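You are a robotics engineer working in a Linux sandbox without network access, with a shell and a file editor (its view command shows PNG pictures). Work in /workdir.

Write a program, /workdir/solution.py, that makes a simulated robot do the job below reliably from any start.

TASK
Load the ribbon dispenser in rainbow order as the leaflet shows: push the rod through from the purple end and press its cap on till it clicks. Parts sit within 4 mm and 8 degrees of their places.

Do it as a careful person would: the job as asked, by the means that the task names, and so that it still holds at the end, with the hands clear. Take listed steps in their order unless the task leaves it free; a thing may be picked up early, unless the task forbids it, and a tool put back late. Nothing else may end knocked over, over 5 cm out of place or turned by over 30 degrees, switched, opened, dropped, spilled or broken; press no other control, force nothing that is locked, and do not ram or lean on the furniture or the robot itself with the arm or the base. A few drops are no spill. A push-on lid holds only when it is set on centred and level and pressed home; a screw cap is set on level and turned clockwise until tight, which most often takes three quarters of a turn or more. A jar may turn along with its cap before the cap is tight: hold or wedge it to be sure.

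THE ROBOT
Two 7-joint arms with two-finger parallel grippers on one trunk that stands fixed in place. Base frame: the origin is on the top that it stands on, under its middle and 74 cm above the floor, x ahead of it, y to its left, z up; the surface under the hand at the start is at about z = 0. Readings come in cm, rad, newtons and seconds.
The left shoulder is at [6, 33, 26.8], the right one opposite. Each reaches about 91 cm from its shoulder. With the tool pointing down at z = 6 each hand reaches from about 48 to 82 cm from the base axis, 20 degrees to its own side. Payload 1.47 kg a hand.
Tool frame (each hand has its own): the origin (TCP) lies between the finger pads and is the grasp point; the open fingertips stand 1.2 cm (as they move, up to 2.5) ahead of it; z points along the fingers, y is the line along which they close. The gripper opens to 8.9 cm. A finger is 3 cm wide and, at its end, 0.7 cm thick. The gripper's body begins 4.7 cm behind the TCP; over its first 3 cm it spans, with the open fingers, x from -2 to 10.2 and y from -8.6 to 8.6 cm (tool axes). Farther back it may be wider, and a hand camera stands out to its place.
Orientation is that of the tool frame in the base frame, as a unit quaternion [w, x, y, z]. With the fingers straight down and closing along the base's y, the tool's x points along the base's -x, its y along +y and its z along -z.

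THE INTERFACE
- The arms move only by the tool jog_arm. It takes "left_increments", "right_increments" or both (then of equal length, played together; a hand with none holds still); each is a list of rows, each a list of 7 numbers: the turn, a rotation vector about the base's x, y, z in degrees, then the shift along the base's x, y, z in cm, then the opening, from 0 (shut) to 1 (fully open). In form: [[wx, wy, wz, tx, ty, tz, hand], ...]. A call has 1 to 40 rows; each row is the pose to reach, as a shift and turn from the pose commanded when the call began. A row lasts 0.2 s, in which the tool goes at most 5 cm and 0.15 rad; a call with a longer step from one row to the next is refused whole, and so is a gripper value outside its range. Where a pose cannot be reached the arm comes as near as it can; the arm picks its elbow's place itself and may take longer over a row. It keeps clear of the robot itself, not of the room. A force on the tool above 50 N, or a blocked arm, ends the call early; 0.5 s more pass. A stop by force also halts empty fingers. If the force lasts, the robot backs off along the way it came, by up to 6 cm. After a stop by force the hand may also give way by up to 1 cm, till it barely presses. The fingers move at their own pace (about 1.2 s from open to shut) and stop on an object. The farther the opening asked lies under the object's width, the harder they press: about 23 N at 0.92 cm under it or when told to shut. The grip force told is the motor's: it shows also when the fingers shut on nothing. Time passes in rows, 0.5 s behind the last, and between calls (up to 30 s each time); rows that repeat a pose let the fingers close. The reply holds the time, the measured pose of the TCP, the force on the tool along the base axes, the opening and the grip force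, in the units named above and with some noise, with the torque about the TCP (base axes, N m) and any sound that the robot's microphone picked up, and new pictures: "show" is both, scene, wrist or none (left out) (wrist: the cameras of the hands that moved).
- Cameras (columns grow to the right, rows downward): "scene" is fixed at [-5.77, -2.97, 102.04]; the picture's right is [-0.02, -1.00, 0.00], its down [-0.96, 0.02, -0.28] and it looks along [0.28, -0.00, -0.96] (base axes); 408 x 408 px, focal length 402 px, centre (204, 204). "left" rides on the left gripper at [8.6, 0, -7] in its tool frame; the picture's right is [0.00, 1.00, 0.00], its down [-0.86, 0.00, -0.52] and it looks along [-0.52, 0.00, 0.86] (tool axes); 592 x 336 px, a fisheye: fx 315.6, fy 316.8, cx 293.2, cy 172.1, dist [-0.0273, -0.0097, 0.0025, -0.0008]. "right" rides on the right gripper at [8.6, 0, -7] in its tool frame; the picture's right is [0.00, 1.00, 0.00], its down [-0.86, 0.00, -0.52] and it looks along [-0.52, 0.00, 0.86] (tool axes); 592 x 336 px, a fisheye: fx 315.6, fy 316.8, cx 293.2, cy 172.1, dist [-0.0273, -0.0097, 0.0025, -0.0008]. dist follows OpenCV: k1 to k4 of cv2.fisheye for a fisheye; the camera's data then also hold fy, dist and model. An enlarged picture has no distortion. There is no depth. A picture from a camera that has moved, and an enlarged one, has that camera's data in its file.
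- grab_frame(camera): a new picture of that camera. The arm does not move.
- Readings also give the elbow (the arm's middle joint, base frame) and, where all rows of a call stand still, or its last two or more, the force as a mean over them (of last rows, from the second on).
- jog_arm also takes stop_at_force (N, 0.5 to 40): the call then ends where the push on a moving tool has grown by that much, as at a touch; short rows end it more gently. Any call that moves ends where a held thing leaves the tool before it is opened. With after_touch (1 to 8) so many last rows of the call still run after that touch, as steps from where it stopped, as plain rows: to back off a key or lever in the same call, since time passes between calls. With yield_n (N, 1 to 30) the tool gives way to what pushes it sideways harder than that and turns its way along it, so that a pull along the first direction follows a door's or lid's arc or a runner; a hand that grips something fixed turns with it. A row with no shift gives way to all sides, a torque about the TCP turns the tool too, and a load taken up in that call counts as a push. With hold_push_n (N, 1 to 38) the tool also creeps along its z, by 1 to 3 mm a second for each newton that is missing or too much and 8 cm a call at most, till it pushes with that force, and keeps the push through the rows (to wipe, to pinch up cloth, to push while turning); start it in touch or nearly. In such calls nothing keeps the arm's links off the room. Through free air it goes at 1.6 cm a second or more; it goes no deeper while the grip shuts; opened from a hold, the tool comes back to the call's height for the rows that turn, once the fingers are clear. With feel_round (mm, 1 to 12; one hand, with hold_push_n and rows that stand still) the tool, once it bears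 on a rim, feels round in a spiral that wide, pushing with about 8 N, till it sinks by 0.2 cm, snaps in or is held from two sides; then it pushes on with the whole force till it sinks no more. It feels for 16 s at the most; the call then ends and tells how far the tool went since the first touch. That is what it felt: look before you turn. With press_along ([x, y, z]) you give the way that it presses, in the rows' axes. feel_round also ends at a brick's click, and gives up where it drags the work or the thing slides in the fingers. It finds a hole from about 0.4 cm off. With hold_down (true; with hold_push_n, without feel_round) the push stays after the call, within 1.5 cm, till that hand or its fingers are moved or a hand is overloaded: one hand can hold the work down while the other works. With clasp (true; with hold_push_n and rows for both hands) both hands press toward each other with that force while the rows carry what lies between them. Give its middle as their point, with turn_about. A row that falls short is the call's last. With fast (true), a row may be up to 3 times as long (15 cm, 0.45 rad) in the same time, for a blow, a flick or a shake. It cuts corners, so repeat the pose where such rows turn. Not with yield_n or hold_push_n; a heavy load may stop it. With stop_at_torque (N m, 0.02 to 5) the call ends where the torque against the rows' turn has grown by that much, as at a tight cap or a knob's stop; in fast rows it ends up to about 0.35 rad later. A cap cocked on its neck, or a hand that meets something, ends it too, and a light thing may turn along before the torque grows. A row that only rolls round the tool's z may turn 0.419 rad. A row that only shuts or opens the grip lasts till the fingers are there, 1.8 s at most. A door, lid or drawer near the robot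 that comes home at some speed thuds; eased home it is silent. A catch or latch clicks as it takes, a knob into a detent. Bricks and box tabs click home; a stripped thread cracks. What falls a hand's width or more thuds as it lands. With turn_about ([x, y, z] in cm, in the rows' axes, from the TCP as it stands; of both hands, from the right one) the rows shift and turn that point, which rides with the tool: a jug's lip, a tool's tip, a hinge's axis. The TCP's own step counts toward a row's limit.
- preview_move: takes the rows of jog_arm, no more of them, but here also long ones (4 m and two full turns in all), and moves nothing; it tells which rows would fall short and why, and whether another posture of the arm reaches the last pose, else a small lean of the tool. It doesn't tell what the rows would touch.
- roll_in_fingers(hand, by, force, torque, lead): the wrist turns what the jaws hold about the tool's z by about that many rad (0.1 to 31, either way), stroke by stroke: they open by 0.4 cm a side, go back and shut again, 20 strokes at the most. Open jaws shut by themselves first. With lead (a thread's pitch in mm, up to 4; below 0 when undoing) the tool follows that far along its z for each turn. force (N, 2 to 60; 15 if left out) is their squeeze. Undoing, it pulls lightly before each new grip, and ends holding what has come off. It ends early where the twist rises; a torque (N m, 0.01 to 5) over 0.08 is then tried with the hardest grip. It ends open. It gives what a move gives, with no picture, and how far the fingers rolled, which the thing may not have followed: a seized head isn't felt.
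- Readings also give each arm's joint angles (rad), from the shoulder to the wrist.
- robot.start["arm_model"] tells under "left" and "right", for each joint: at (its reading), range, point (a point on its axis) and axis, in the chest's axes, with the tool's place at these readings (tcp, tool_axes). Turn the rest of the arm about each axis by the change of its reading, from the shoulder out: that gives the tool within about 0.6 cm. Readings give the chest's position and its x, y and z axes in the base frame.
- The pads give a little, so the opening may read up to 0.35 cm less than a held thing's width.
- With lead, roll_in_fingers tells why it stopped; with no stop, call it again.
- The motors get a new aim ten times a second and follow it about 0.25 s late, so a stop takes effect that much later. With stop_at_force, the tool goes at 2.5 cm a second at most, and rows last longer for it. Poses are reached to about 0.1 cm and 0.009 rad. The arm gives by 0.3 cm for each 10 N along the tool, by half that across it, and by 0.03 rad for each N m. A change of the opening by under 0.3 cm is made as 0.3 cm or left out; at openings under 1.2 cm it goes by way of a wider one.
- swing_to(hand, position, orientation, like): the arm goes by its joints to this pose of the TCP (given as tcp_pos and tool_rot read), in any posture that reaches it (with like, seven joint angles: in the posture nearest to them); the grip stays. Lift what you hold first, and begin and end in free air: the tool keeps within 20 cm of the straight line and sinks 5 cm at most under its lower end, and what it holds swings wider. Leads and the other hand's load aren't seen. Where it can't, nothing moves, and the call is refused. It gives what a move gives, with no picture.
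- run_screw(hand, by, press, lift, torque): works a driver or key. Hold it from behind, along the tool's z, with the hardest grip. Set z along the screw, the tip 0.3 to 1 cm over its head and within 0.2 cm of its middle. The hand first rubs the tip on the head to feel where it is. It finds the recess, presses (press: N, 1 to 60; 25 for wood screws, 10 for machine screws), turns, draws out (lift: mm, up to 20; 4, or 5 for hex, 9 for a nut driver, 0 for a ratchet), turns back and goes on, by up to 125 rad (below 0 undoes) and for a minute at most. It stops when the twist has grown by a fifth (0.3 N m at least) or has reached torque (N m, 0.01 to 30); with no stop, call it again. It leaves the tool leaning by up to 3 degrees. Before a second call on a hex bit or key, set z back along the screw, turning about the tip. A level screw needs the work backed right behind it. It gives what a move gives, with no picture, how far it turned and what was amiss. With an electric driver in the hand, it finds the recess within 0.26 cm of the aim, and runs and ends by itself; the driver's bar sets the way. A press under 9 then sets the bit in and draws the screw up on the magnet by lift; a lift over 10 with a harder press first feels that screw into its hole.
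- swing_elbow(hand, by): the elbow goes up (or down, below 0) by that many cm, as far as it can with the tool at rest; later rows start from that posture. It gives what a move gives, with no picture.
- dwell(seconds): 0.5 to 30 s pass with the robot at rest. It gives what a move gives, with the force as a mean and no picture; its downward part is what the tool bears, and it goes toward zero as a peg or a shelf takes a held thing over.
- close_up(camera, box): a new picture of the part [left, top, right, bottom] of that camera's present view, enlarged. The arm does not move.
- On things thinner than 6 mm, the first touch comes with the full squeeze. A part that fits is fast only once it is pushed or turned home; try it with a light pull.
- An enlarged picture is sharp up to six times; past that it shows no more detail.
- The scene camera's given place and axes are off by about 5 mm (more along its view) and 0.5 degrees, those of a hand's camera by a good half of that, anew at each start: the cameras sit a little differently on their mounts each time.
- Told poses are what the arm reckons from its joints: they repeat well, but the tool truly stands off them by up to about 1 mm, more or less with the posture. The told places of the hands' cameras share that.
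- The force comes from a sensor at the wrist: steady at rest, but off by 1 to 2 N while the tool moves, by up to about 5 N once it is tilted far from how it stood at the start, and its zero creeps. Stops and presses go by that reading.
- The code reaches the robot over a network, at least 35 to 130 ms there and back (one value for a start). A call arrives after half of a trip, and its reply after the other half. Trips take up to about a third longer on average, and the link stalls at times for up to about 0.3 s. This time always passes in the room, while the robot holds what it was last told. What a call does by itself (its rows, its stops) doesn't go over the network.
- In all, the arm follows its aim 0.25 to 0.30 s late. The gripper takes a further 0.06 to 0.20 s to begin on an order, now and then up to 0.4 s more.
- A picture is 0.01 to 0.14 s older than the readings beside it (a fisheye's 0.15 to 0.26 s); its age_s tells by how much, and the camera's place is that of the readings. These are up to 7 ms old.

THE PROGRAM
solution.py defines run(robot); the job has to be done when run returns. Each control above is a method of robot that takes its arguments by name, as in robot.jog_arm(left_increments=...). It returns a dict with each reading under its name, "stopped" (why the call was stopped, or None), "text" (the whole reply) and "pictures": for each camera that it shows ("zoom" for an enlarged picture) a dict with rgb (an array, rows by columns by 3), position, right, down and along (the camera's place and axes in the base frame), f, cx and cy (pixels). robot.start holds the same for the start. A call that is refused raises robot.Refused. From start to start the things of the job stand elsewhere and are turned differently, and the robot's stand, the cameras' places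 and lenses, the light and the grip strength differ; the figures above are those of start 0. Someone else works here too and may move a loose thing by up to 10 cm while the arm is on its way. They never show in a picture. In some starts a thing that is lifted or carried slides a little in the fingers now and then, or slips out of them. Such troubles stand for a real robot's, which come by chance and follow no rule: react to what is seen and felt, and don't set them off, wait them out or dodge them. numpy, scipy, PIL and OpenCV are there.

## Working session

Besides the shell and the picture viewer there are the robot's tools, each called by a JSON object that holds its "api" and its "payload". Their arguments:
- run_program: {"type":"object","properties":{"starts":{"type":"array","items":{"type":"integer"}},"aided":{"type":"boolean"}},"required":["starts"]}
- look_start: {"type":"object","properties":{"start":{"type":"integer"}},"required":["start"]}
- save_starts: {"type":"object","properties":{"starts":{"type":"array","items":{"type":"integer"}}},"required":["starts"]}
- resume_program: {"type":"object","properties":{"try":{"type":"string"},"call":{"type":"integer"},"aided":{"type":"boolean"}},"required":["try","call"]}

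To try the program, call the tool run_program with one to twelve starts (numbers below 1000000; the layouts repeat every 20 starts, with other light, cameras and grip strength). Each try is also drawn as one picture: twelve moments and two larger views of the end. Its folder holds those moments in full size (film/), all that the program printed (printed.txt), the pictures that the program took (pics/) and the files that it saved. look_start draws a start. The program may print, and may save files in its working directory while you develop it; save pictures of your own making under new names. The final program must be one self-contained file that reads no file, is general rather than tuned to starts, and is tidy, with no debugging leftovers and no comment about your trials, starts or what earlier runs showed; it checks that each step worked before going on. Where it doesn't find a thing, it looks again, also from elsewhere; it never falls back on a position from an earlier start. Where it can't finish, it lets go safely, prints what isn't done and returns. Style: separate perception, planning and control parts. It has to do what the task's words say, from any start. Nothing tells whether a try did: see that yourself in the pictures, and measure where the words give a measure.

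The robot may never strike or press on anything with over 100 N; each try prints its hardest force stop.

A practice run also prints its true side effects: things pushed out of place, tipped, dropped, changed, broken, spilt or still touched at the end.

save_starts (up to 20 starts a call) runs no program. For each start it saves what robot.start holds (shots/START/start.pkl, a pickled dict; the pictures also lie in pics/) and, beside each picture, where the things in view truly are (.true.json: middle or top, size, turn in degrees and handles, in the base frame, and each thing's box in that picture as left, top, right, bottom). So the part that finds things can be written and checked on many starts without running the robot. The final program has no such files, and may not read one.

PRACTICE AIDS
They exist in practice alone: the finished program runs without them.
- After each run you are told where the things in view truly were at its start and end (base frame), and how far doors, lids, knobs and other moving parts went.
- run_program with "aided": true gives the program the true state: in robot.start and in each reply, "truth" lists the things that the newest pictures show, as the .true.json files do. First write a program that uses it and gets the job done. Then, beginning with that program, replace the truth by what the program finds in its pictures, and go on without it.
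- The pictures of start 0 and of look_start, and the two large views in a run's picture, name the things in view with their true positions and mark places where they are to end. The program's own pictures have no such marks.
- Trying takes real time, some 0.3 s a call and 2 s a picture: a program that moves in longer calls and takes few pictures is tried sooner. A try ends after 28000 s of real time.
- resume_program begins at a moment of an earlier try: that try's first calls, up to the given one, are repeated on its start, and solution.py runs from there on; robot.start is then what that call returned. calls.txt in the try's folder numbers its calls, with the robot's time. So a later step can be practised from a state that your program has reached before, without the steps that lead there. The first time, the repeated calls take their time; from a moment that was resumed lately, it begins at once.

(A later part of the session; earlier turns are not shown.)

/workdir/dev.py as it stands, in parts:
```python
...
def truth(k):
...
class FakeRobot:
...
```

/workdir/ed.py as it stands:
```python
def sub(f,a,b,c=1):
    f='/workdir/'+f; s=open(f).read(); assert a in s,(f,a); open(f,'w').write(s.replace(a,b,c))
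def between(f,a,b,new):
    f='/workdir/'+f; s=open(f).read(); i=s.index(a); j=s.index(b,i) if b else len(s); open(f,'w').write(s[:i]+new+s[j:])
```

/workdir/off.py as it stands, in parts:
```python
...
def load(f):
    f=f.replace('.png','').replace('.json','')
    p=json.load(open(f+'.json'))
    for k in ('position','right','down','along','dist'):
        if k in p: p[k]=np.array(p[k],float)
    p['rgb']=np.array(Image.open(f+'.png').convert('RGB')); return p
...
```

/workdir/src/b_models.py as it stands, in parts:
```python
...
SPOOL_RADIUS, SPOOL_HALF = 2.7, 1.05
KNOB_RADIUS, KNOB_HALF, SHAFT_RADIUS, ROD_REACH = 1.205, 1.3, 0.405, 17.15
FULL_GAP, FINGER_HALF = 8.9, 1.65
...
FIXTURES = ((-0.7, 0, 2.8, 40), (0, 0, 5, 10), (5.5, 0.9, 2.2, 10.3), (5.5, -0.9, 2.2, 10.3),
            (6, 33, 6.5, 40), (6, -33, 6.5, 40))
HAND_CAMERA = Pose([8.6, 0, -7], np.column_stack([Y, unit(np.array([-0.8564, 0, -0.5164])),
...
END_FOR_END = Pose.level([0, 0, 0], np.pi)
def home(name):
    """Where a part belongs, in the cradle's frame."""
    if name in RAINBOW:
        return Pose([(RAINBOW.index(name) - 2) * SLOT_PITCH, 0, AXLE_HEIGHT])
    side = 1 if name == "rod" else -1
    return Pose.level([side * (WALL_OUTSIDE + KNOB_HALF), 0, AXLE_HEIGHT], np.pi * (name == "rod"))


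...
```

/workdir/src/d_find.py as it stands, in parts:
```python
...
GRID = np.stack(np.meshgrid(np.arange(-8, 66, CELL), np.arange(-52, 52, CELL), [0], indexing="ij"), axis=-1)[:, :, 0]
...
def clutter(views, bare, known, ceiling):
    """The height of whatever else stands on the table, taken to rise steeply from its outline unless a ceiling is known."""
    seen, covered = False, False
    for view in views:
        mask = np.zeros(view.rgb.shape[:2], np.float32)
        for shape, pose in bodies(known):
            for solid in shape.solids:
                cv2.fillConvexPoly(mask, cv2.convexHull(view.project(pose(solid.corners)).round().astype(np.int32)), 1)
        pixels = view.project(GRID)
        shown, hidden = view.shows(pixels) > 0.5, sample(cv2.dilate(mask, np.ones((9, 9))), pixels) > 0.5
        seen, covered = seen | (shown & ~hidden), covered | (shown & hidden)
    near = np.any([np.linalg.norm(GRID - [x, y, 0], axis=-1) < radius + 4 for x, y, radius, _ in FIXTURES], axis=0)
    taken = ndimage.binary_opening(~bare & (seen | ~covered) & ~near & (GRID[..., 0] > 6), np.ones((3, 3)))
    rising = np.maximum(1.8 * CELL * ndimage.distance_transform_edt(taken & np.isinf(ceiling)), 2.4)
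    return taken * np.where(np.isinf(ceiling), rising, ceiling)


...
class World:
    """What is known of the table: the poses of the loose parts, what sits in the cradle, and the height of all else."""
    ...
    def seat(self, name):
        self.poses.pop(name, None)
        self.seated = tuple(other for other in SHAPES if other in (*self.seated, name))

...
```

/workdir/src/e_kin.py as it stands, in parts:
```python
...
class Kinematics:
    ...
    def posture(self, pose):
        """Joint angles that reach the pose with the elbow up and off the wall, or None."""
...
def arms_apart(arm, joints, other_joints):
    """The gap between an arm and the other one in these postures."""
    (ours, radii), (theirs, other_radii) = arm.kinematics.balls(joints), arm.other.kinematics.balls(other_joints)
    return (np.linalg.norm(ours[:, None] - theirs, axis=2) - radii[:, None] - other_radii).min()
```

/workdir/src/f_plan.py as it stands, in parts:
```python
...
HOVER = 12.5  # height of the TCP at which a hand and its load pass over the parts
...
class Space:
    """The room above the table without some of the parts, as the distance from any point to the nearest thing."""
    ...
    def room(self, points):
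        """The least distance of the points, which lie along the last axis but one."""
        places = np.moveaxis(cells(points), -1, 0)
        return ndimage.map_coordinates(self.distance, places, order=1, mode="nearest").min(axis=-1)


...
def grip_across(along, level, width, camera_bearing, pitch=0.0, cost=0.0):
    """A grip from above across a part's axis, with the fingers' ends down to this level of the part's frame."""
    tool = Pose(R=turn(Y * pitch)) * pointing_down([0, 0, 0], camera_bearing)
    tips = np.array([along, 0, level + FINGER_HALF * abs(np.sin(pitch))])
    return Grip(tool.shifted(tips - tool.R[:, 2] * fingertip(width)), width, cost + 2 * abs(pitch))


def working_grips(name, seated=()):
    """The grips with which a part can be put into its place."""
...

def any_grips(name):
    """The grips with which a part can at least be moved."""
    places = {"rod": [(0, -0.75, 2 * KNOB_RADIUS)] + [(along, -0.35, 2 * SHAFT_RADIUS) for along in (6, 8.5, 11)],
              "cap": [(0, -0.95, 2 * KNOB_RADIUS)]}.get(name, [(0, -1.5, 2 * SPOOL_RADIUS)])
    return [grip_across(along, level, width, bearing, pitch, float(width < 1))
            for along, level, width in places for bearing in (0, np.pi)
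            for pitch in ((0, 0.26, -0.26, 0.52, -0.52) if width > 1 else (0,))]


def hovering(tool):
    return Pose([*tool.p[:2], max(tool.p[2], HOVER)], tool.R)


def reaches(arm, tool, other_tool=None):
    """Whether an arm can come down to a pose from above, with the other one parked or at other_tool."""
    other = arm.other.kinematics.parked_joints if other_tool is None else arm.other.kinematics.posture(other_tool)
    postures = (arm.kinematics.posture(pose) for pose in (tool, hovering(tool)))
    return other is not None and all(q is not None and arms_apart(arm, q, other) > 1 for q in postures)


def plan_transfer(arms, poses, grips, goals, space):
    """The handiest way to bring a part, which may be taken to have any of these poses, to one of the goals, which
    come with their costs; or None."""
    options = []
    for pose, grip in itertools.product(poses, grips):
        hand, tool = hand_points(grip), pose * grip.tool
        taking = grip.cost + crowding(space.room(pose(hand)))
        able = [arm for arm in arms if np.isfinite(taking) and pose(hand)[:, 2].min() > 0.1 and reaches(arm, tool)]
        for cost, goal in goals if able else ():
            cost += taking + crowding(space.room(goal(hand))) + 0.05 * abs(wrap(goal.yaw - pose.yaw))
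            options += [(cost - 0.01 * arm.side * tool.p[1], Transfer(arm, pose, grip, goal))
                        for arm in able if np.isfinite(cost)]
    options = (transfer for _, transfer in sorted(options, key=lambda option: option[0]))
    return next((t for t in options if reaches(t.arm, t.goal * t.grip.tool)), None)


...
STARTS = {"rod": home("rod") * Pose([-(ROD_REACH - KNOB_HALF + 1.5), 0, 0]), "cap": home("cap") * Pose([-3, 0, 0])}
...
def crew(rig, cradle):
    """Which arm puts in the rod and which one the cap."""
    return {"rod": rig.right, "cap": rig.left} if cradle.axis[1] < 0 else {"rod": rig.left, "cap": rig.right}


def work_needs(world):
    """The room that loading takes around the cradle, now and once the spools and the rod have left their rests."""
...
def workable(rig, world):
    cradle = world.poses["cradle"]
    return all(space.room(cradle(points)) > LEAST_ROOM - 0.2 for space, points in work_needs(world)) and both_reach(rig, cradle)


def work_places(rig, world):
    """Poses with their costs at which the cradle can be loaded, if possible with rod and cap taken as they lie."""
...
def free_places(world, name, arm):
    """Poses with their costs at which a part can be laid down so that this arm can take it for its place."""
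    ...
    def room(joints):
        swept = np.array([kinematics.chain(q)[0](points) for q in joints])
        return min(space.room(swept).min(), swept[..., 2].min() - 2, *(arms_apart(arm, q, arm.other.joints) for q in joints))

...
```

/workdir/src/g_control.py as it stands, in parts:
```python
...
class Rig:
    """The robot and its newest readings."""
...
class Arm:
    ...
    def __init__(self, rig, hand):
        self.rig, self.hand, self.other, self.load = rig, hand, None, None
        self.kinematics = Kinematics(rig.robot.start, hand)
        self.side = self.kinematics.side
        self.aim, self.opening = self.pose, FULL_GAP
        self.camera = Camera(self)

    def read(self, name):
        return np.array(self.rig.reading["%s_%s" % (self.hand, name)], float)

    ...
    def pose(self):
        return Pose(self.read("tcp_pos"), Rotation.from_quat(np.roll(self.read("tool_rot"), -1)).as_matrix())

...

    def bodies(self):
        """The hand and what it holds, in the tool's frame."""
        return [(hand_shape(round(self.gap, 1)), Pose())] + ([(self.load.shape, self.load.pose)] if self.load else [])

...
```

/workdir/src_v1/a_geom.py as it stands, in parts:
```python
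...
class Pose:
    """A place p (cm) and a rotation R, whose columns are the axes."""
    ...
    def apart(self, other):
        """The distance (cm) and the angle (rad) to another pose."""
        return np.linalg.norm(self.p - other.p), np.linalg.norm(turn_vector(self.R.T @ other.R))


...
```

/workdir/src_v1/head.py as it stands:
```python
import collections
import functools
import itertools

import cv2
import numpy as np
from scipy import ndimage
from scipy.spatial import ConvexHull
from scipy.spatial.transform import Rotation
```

```bash
cd /workdir; python3 - <<'E'
from ed import *
sub('src/b_models.py','(6, 33, 6.5, 40), (6, -33, 6.5, 40))','(6, 33, 8.2, 40), (6, -33, 8.2, 40))')
sub('src/d_find.py','< radius + 4 for','< radius + 2.5 for')
between('src/f_plan.py','def any_grips','def plan_transfer','''def any_grips(name):
    """The grips with which a part can at least be moved."""
    places = {"rod": [(0, -0.75, 2 * KNOB_RADIUS)] + [(along, -0.35, 2 * SHAFT_RADIUS) for along in (4, 6.5, 9, 11.5)],
              "cap": [(0, -0.95, 2 * KNOB_RADIUS), (0, -0.95, 2 * KNOB_HALF)]}.get(name, [(0, -1.5, 2 * SPOOL_RADIUS)])
    grips = [grip_across(along, level, width, bearing, pitch, abs(along - 5) / 4 * (width < 1))
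             for along, level, width in places for bearing in (0, np.pi) for pitch in (0, 0.26, -0.26, 0.52, -0.52)]
    by_the_ends = Pose.level([0, 0, 0], np.pi / 2)
    return [grip._replace(tool=by_the_ends * grip.tool) if grip.width == 2 * KNOB_HALF else grip for grip in grips]


def hovering(tool):
    return Pose([*tool.p[:2], max(tool.p[2], HOVER)], tool.R)


def reaches(arm, tool, other_tool=None):
    """Whether an arm can come down to a pose from above, with the other one parked or at other_tool."""
    if arm.barred_from(tool) or other_tool is not None and arm.other.barred_from(other_tool):
        return False
    other = arm.other.kinematics.parked_joints if other_tool is None else arm.other.kinematics.posture(other_tool)
    postures = (arm.kinematics.posture(pose) for pose in (tool, hovering(tool)))
    gap = 2 if other_tool is None else 4.5
    return other is not None and all(q is not None and arms_apart(arm, q, other) > gap for q in postures)


''')
sub('src/g_control.py','''        self.aim, self.opening = self.pose, FULL_GAP
''','''        self.aim, self.opening = self.pose, FULL_GAP
        self.barred = []  # poses that the robot would not take up
''')
sub('src/g_control.py','''    def bodies(self):''','''    def barred_from(self, tool):
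        return any(np.linalg.norm((pose.p - tool.p)[:2]) < 2.5 and pose.apart(tool)[1] < 0.2 for pose in self.barred)

    def bodies(self):''')
E
cat > p1.py <<'E'
exec(open('dev.py').read())
def load_world(k):
    P,H,C=pickle.load(open('v/world%d.pkl'%k,'rb')); w=World(); w.poses={n:Pose(*p) for n,p in P.items()}; w.clutter=H; w.ceiling=C
    T,_=truth(k); w.poses['cap']=T['cap']
    if k in (1,3,5,6,10,11): w.clutter[(np.abs(GRID[...,1])>37)&(GRID[...,1]<46)&(GRID[...,0]<45)]=0
    return w
def gd(t):
    if t is None: return 'NONE'
    g=t.grip
    return '%s(%.1f,w%.1f,c%.1f)'%(t.arm.hand[0],g.tool.p[0],g.width,g.cost)
if __name__=='__main__':
  for k in [int(a) for a in sys.argv[1:]]:
    t0=time.time(); rig=Rig(FakeRobot(k)); w=load_world(k); out=[]
    if workable(rig,w): out.append('stay')
    else:
        goals=work_places(rig,w)
        t=plan_transfer(rig.arms,[w.poses['cradle']],working_grips('cradle'),goals,Space(w,taking='cradle'))
        out.append('cradle %s n%d %.0fs'%(gd(t),len(goals),time.time()-t0))
        if t: w.poses['cradle']=t.goal; out.append('%.0f,%.0f,%.0f room %.1f %.1f'%(*t.goal.p[:2],np.degrees(t.goal.yaw),*[sp.room(t.goal(p)) for sp,p in work_needs(w)]))
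        else: print(k,out); continue
    c=w.poses['cradle']; ex=c(work_needs(w)[1][1])
    pickle.dump((c.p,c.R,ex),open('v/plan%d.pkl'%k,'wb')); o=''
    for n in ('red','blue','orange','green','yellow'):
        sp=Space(w,['cradle'],n)
        t=plan_transfer(rig.arms,[w.poses[n],w.poses[n]*END_FOR_END],working_grips(n,w.seated),[(0,c*home(n))],sp)
        o+=gd(t)[0]; w.seat(n)
    out.append(o)
    for n,arm in crew(rig,c).items():
        sp=Space(w,taking=n)
        t=plan_transfer([arm],[w.poses[n]],working_grips(n),[(0,c*STARTS[n])],sp)
        if t: out.append(n+' ok')
        else:
            goals=free_places(w,n,arm)
            t=plan_transfer(rig.arms,[w.poses[n]],any_grips(n),goals,sp)
            out.append(n+' reloc %d '%len(goals)+gd(t))
        w.seat(n)
    print(k,round(time.time()-t0),' | '.join(out),flush=True)
E
cat > pall.sh <<'E'
(OMP_NUM_THREADS=1 python3 p1.py 0 1 2 3 4 5 6 7 8 9 > v/a.txt 2>&1 &  OMP_NUM_THREADS=1 python3 p1.py 10 11 12 13 14 15 16 17 18 19 > v/b.txt 2>&1; wait); cat v/a.txt v/b.txt | cut -c1-170
E
bash pall.sh
```

```text
0 28 cradle r(-4.0,w6.0,c1.0) n60 21s | 42,12,90 room 4.8 4.4 | rrrrr | rod ok | cap ok
1 41 cradle r(0.0,w6.0,c0.0) n59 29s | 34,-18,-105 room 4.8 2.5 | lllll | rod reloc 60 r(6.5,w0.8,c0.4) | cap reloc 60 r(0.0,w2.6,c0.0)
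2 28 cradle l(0.0,w6.0,c0.0) n60 19s | 30,6,-90 room 5.6 4.9 | lllll | rod reloc 60 r(0.0,w2.4,c0.0) | cap ok
3 37 cradle r(0.0,w6.0,c0.0) n56 30s | 38,-20,-105 room 4.2 3.2 | llllr | rod ok | cap ok
4 30 cradle r(0.0,w6.0,c0.0) n11 23s | 48,-24,90 room 2.2 1.3 | rrrrr | rod ok | cap ok
5 36 cradle l(0.0,w6.0,c0.0) n60 27s | 34,-14,90 room 4.2 3.5 | llllr | rod reloc 60 r(11.5,w0.8,c1.6) | cap ok
6 ['cradle NONE n49 24s']
7 28 cradle r(0.0,w6.0,c0.0) n48 23s | 30,-22,90 room 6.2 1.8 | lllll | rod ok | cap ok
8 6 stay | rlllr | rod ok | cap ok
9 34 cradle r(0.0,w6.0,c0.0) n38 25s | 30,-12,75 room 6.1 2.5 | lllll | rod ok | cap reloc 60 NONE
10 39 cradle l(0.0,w6.0,c0.0) n30 29s | 34,22,-105 room 6.1 2.4 | rrlrr | rod ok | cap reloc 60 r(0.0,w2.6,c0.0)
11 39 cradle r(0.0,w6.0,c0.0) n50 34s | 28,-18,90 room 4.2 4.0 | rlllr | rod ok | cap ok
12 30 cradle l(-4.0,w6.0,c1.0) n36 21s | 42,28,-90 room 2.2 2.4 | lrlll | rod ok | cap reloc 60 r(0.7,w2.4,c0.5)
13 32 cradle r(0.0,w6.0,c0.0) n9 24s | 32,-20,135 room 3.7 1.2 | llllr | rod ok | cap ok
14 40 cradle r(0.0,w6.0,c0.0) n54 34s | 30,-24,90 room 3.7 3.4 | rrllr | rod ok | cap ok
15 32 cradle r(0.0,w6.0,c0.0) n25 26s | 36,-20,135 room 3.2 3.1 | llllr | rod ok | cap ok
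16 35 cradle r(0.0,w6.0,c0.0) n27 27s | 28,30,-90 room 3.0 3.1 | llllr | rod ok | cap reloc 60 r(0.0,w2.4,c0.0)
17 24 cradle l(0.0,w6.0,c0.0) n60 19s | 32,-12,90 room 3.8 3.4 | llllr | rod ok | cap ok
18 35 cradle l(0.5,w6.0,c0.5) n34 24s | 28,30,-90 room 2.6 3.4 | lrrrr | rod reloc 60 r(9.0,w0.8,c1.0) | cap reloc 60 l(0.0,w2.6,c0.0)
19 36 cradle l(0.5,w6.0,c0.5) n48 30s | 34,22,105 room 4.5 0.9 | rrlrr | rod ok | cap ok
```

```bash
cd /workdir && ls && wc -l src/*.py && cat src/head.py src/a_geom.py src/b_models.py
```

```text
build.sh
c1.py
cal1.pkl
cal1.py
cal2.py
cal3.pkl
cal3.py
cal4.py
cal5.pkl
cal5.py
colstat.py
d1.py
d2.py
d3.py
dev.py
dimfit.py
ed.py
f1.py
fits.py
k1.py
k2.py
lib0.py
m1.py
m2.py
m3.py
m4.py
mk.sh
mont.py
off.py
p1.py
p2.py
pall.sh
pics
pr.sh
q1.py
q2.py
runs
shots
solution.py
src
src_v1
start0
t_debug.py
t_survey.py
v
  132 src/a_geom.py
  104 src/b_models.py
  186 src/c_view.py
  241 src/d_find.py
   77 src/e_kin.py
  235 src/f_plan.py
  137 src/g_control.py
  405 src/h_task.py
   10 src/head.py
 1527 total
import collections
import contextlib
import functools
import itertools

import cv2
import numpy as np
from scipy import ndimage
from scipy.spatial import ConvexHull
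from scipy.spatial.transform import Rotation
# ---------------------------------------------------------------- geometry

X, Y, Z = np.eye(3)


def unit(v):
    return v / np.linalg.norm(v, axis=-1, keepdims=True)


def turn(vector):
    """The rotation matrix of a rotation vector in rad."""
    return cv2.Rodrigues(np.array(vector, float))[0]


def turn_vector(rotation):
    return Rotation.from_matrix(rotation).as_rotvec()


def wrap(angle):
    return (angle + np.pi) % (2 * np.pi) - np.pi


class Pose:
    """A place p (cm) and a rotation R, whose columns are the axes."""

    def __init__(self, p=(0, 0, 0), R=np.eye(3)):
        self.p, self.R = np.array(p, float), np.array(R, float)

    @staticmethod
    def level(p, yaw):
        return Pose(p, turn(Z * yaw))

    def __mul__(self, other):
        return Pose(self(other.p), self.R @ other.R)

    def __call__(self, points):
        return np.asarray(points, float) @ self.R.T + self.p

    def __repr__(self):
        return "[%.2f %.2f %.2f] heading %.1f slope %.1f" % (
            *self.p, np.degrees(self.yaw), np.degrees(np.arcsin(np.clip(self.axis[2], -1, 1))))

    @property
    def inverse(self):
        return Pose(-self.R.T @ self.p, self.R.T)

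    @property
    def axis(self):
        return self.R[:, 0]

    @property
    def yaw(self):
        return np.arctan2(self.R[1, 0], self.R[0, 0])

    @property
    def upright(self):
        """Rolled about its x so that its z points up as far as it can."""
        return self * Pose(R=turn(X * np.arctan2(-self.R[2, 1], self.R[2, 2])))

    def shifted(self, by):
        return Pose(self.p + by, self.R)

    def nudged(self, change):
        """Shifted by change[:3] and turned by change[3:], both in its own axes."""
        return self * Pose(change[:3], turn(change[3:]))

    def apart(self, other):
        """The distance (cm) and the angle (rad) to another pose."""
        return np.linalg.norm(self.p - other.p), np.linalg.norm(turn_vector(self.R.T @ other.R))


class Solid:
    """A convex body of one colour, with the edges that a picture can show."""

    def __init__(self, corners, colour=None, traced=True):
        self.corners, self.colour, self.traced = np.array(corners, float), colour, traced
        hull = ConvexHull(self.corners)
        self.planes, face = np.unique(hull.equations.round(5) + 0.0, axis=0, return_inverse=True)
        face = face.ravel()
        edges = [(*np.delete(triangle, k), face[i], face[j])
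                 for i, triangle in enumerate(hull.simplices) for k, j in enumerate(hull.neighbors[i])
                 if i < j and hull.equations[i, :3] @ hull.equations[j, :3] < 0.9999]
        self.edges = np.array(edges)


def box(x, y, z, colour=None, traced=True):
    return Solid([(a, b, c) for a in x for b in y for c in z], colour, traced)


def lathe(profile, sides, colour=None, traced=True):
    """A prism about the x axis, flat on top; the profile lists (x, distance of the flats)."""
    angles = (np.arange(sides) + 0.5) * 2 * np.pi / sides
    corner = 1 / np.cos(np.pi / sides) if sides < 12 else 1
    return Solid([(x, r * corner * np.sin(a), r * corner * np.cos(a)) for x, r in profile for a in angles],
                 colour, traced)


class Shape:
    """A group of solids, which may shift against each other by play, with sample points along their edges."""

    def __init__(self, solids, spacing=0.3, play=0.03):
        self.solids, self.play = solids, play
        self.corners = np.concatenate([s.corners for s in solids])
        self.middle = (self.corners.min(axis=0) + self.corners.max(axis=0)) / 2
        self.radius = np.linalg.norm(self.corners - self.middle, axis=1).max()
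        samples = []
        for solid in (s for s in solids if s.traced):
            for a, b, one, other in solid.edges:
                start, line = solid.corners[a], solid.corners[b] - solid.corners[a]
                count = max(1, round(np.linalg.norm(line) / spacing))
                samples += [(start + line * (k + 0.5) / count, unit(line),
                             solid.planes[one, :3], solid.planes[other, :3]) for k in range(count)]
        self.points, self.tangents, self.normal_a, self.normal_b = np.reshape(samples, (-1, 4, 3)).swapaxes(0, 1)
        self.sharp = np.sum(self.normal_a * self.normal_b, axis=1) < 0.85


def cast(bodies, origin, rays):
    """Distance and colour of what each unit ray meets first among bodies, a list of (shape, pose)."""
    depth, colour = np.full(len(rays), np.inf), np.full(len(rays), "", object)
    for shape, pose in bodies:
        start, local = pose.inverse(origin), rays @ pose.R
        if np.linalg.norm(np.cross(local, shape.middle - start), axis=1).min(initial=np.inf) > shape.radius:
            continue
        for solid in shape.solids:
            slope = local @ solid.planes[:, :3].T
            slope[slope == 0] = 1e-12
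            reach = -(solid.planes[:, :3] @ start + solid.planes[:, 3]) / slope
            enter = np.where(slope < 0, reach, -np.inf).max(axis=1)
            leave = np.where(slope > 0, reach, np.inf).min(axis=1)
            hit = (enter > 0) & (enter < leave) & (enter < depth)
            depth[hit], colour[hit] = enter[hit], solid.colour or "plain"
    return depth, colour
# ---------------------------------------------------------------- the things and the robot, in cm
# Every part has its x along the rod's line: the cradle's toward its purple wall, the rod's from the
# middle of its knob toward its tip, and the cap's toward its hole.

RAINBOW = ("red", "orange", "yellow", "green", "blue")  # from the white wall to the purple one
SLOT_PITCH, AXLE_HEIGHT = 2.6, 4.2
WALL_INSIDE, WALL_OUTSIDE, WALL_WIDTH, TROUGH_WIDTH = 6.35, 7.25, 6.3, 6.0
SPOOL_RADIUS, SPOOL_HALF = 2.7, 1.05
KNOB_RADIUS, KNOB_HALF, SHAFT_RADIUS, ROD_REACH = 1.205, 1.3, 0.405, 17.15
FULL_GAP, FINGER_HALF = 8.9, 1.65
# The robot's own post with its bracket and the bases of its arms, as round columns: x, y, radius, height.
FIXTURES = ((-0.7, 0, 2.8, 40), (0, 0, 5, 10), (5.5, 0.9, 2.2, 10.3), (5.5, -0.9, 2.2, 10.3),
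            (6, 33, 8.2, 40), (6, -33, 8.2, 40))
HAND_CAMERA = Pose([8.6, 0, -7], np.column_stack([Y, unit(np.array([-0.8564, 0, -0.5164])),
                                                  unit(np.array([-0.5164, 0, 0.8564]))]))


def disc(x, radius, height=0.0, colour=None):
    """A circle drawn on a face that looks along x, away from the part's middle."""
    return Solid(lathe([(x - 0.005, radius), (x + 0.005, radius)], 20).corners + Z * height, colour)


def cradle_shape():
    solids = [box((-7.5, 7.5), (-3.6, 3.6), (0, 1.25), traced=False)]
    for side, colour in ((1, "purple"), (-1, None)):
        solids.append(box((side * WALL_INSIDE, side * WALL_OUTSIDE), (-WALL_WIDTH / 2, WALL_WIDTH / 2), (1.25, 5.8), colour))
        solids.append(Solid([(x, side * y, z) for x in (-WALL_OUTSIDE - 0.01, WALL_OUTSIDE + 0.01)
                             for y, z in ((3.0, 1.25), (3.0, 2.7), (2.5, 2.7), (0.5, 1.27))]))
        solids += [disc(x, 0.72 if x == max(side * WALL_INSIDE, side * WALL_OUTSIDE) else 0.46, AXLE_HEIGHT, colour)
                   for x in (side * WALL_INSIDE, side * WALL_OUTSIDE)]
    for k in (-1.5, -0.5, 0.5, 1.5):
        solids.append(Solid([(k * SLOT_PITCH + side * x, y, z) for side in (1, -1) for y in (-2.2, 2.2)
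                             for x, z in ((0.155, 1.3), (0.155, 3.17), (0.055, 3.6))]))
    return Shape(solids)


def spool_shape(colour):
    solids = [lathe([(-0.93, 2.55), (0.93, 2.55)], 36, colour)]
    solids += [lathe([(side * 0.93, SPOOL_RADIUS), (side * SPOOL_HALF, SPOOL_RADIUS)], 36) for side in (1, -1)]
    for side in (1, -1):
        solids += [disc(side * SPOOL_HALF, 2.11, colour=colour), disc(side * (SPOOL_HALF + 0.01), 1.31),
                   disc(side * (SPOOL_HALF + 0.02), 0.8)]
    return Shape(solids)


KNOB = lathe([(-KNOB_HALF, 1.02), (-1.1, KNOB_RADIUS), (1.21, KNOB_RADIUS), (KNOB_HALF, 1.12)], 8, "purple")
SHAFT = lathe([(KNOB_HALF, SHAFT_RADIUS), (ROD_REACH - 0.35, SHAFT_RADIUS), (ROD_REACH, 0.17)], 24)
SHAPES = {"cradle": cradle_shape(), **{colour: spool_shape(colour) for colour in RAINBOW},
          "rod": Shape([KNOB, SHAFT], 0.2), "cap": Shape([KNOB, disc(KNOB_HALF, 0.64, colour="purple")], 0.15)}
# The ways in which a part can lie: the height of its origin, and how far its x dips.
LIES = {"cradle": [(0, 0)], "rod": [(2.0, 0), (1.25, 0.05)], "cap": [(KNOB_RADIUS, 0), (KNOB_HALF, -np.pi / 2)],
        **{colour: [(AXLE_HEIGHT, 0), (SPOOL_RADIUS, 0), (SPOOL_HALF, -np.pi / 2)] for colour in RAINBOW}}


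# How far rod and cap travel from where they first catch to where they belong.
TRAVEL = {"rod": ROD_REACH - KNOB_HALF, "cap": ROD_REACH - KNOB_HALF - 2 * WALL_OUTSIDE}
END_FOR_END = Pose.level([0, 0, 0], np.pi)


def home(name):
    """Where a part belongs, in the cradle's frame."""
    if name in RAINBOW:
        return Pose([(RAINBOW.index(name) - 2) * SLOT_PITCH, 0, AXLE_HEIGHT])
    side = 1 if name == "rod" else -1
    return Pose.level([side * (WALL_OUTSIDE + KNOB_HALF), 0, AXLE_HEIGHT], np.pi * (name == "rod"))


@functools.cache
def loaded_cradle(seated):
    """The cradle with these parts in it."""
    parts = [Solid(home(name)(solid.corners), solid.colour) for name in seated for solid in SHAPES[name].solids[:3]]
    return Shape(SHAPES["cradle"].solids + parts, play=0.1) if parts else SHAPES["cradle"]


def fingertip(gap):
    """How far the fingertips stand ahead of the TCP; they swing on links."""
    return float(np.interp(gap, (0, 0.8, 2.4, 3.5, 5.3, 6.5, 7.7, 8.9), (2.43, 2.5, 2.53, 2.47, 2.24, 2, 1.66, 1.2)))


@functools.cache
def hand_shape(gap):
    """The gripper with its camera and wrist, in the tool's frame."""
    tip, inner = fingertip(gap), gap / 2
    knuckle, behind = np.interp(gap, (0, 2.4, 5.3, 8.9), (5.6, 6.5, 7.6, 8.8)), np.interp(gap, (2.4, 8.9), (4.2, 6.4))
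    boxes = [((-2.2, 2.2), (-5.4, 5.4), (-4.2, -7.5)), ((-5.6, 4), (-5.4, 5.4), (-7.5, -13)),
             ((7, 11.2), (-2.2, 2.2), (-6.4, -12)), ((-4.5, 4.5), (-4.5, 4.5), (-13, -30))]
    solids = [box(*sides, "hand") for sides in boxes]
    for side in (1, -1):
        link = [(inner + 0.6, tip - 2), (inner + 1.5, tip - 2), (inner - 0.3, tip - 5), (knuckle, -behind),
                (knuckle, -behind - 2), (0, -7)]
        solids += [box((-FINGER_HALF, FINGER_HALF), (side * (inner - 0.05), side * (inner + 0.7)), (tip, tip - 4.1), "hand"),
                   Solid([(x, side * y, z) for x in (-1.5, 1.5) for y, z in link], "hand")]
    return Shape(solids, 1.0)


def finger_outline():
    """The ends of the open fingers, exactly as their own camera sees them."""
    solids = []
    for side in (1, -1):
        for width, tip, inner, outer in ((1.41, 1.09, 4.44, 4.64), (1.65, 1.05, 4.64, 5.12)):
            solids.append(Solid([(sign * x, side * y, z) for sign in (1, -1) for y in (inner, outer)
                                 for x, z in ((width - 0.17, tip), (width, tip - 0.17), (width, -2))], "black"))
        solids.append(box((-1.7, 1.7), (side * 4.8, side * 6), (-0.5, -4), "hand", False))
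    return Shape(solids, 0.08, 0)
```

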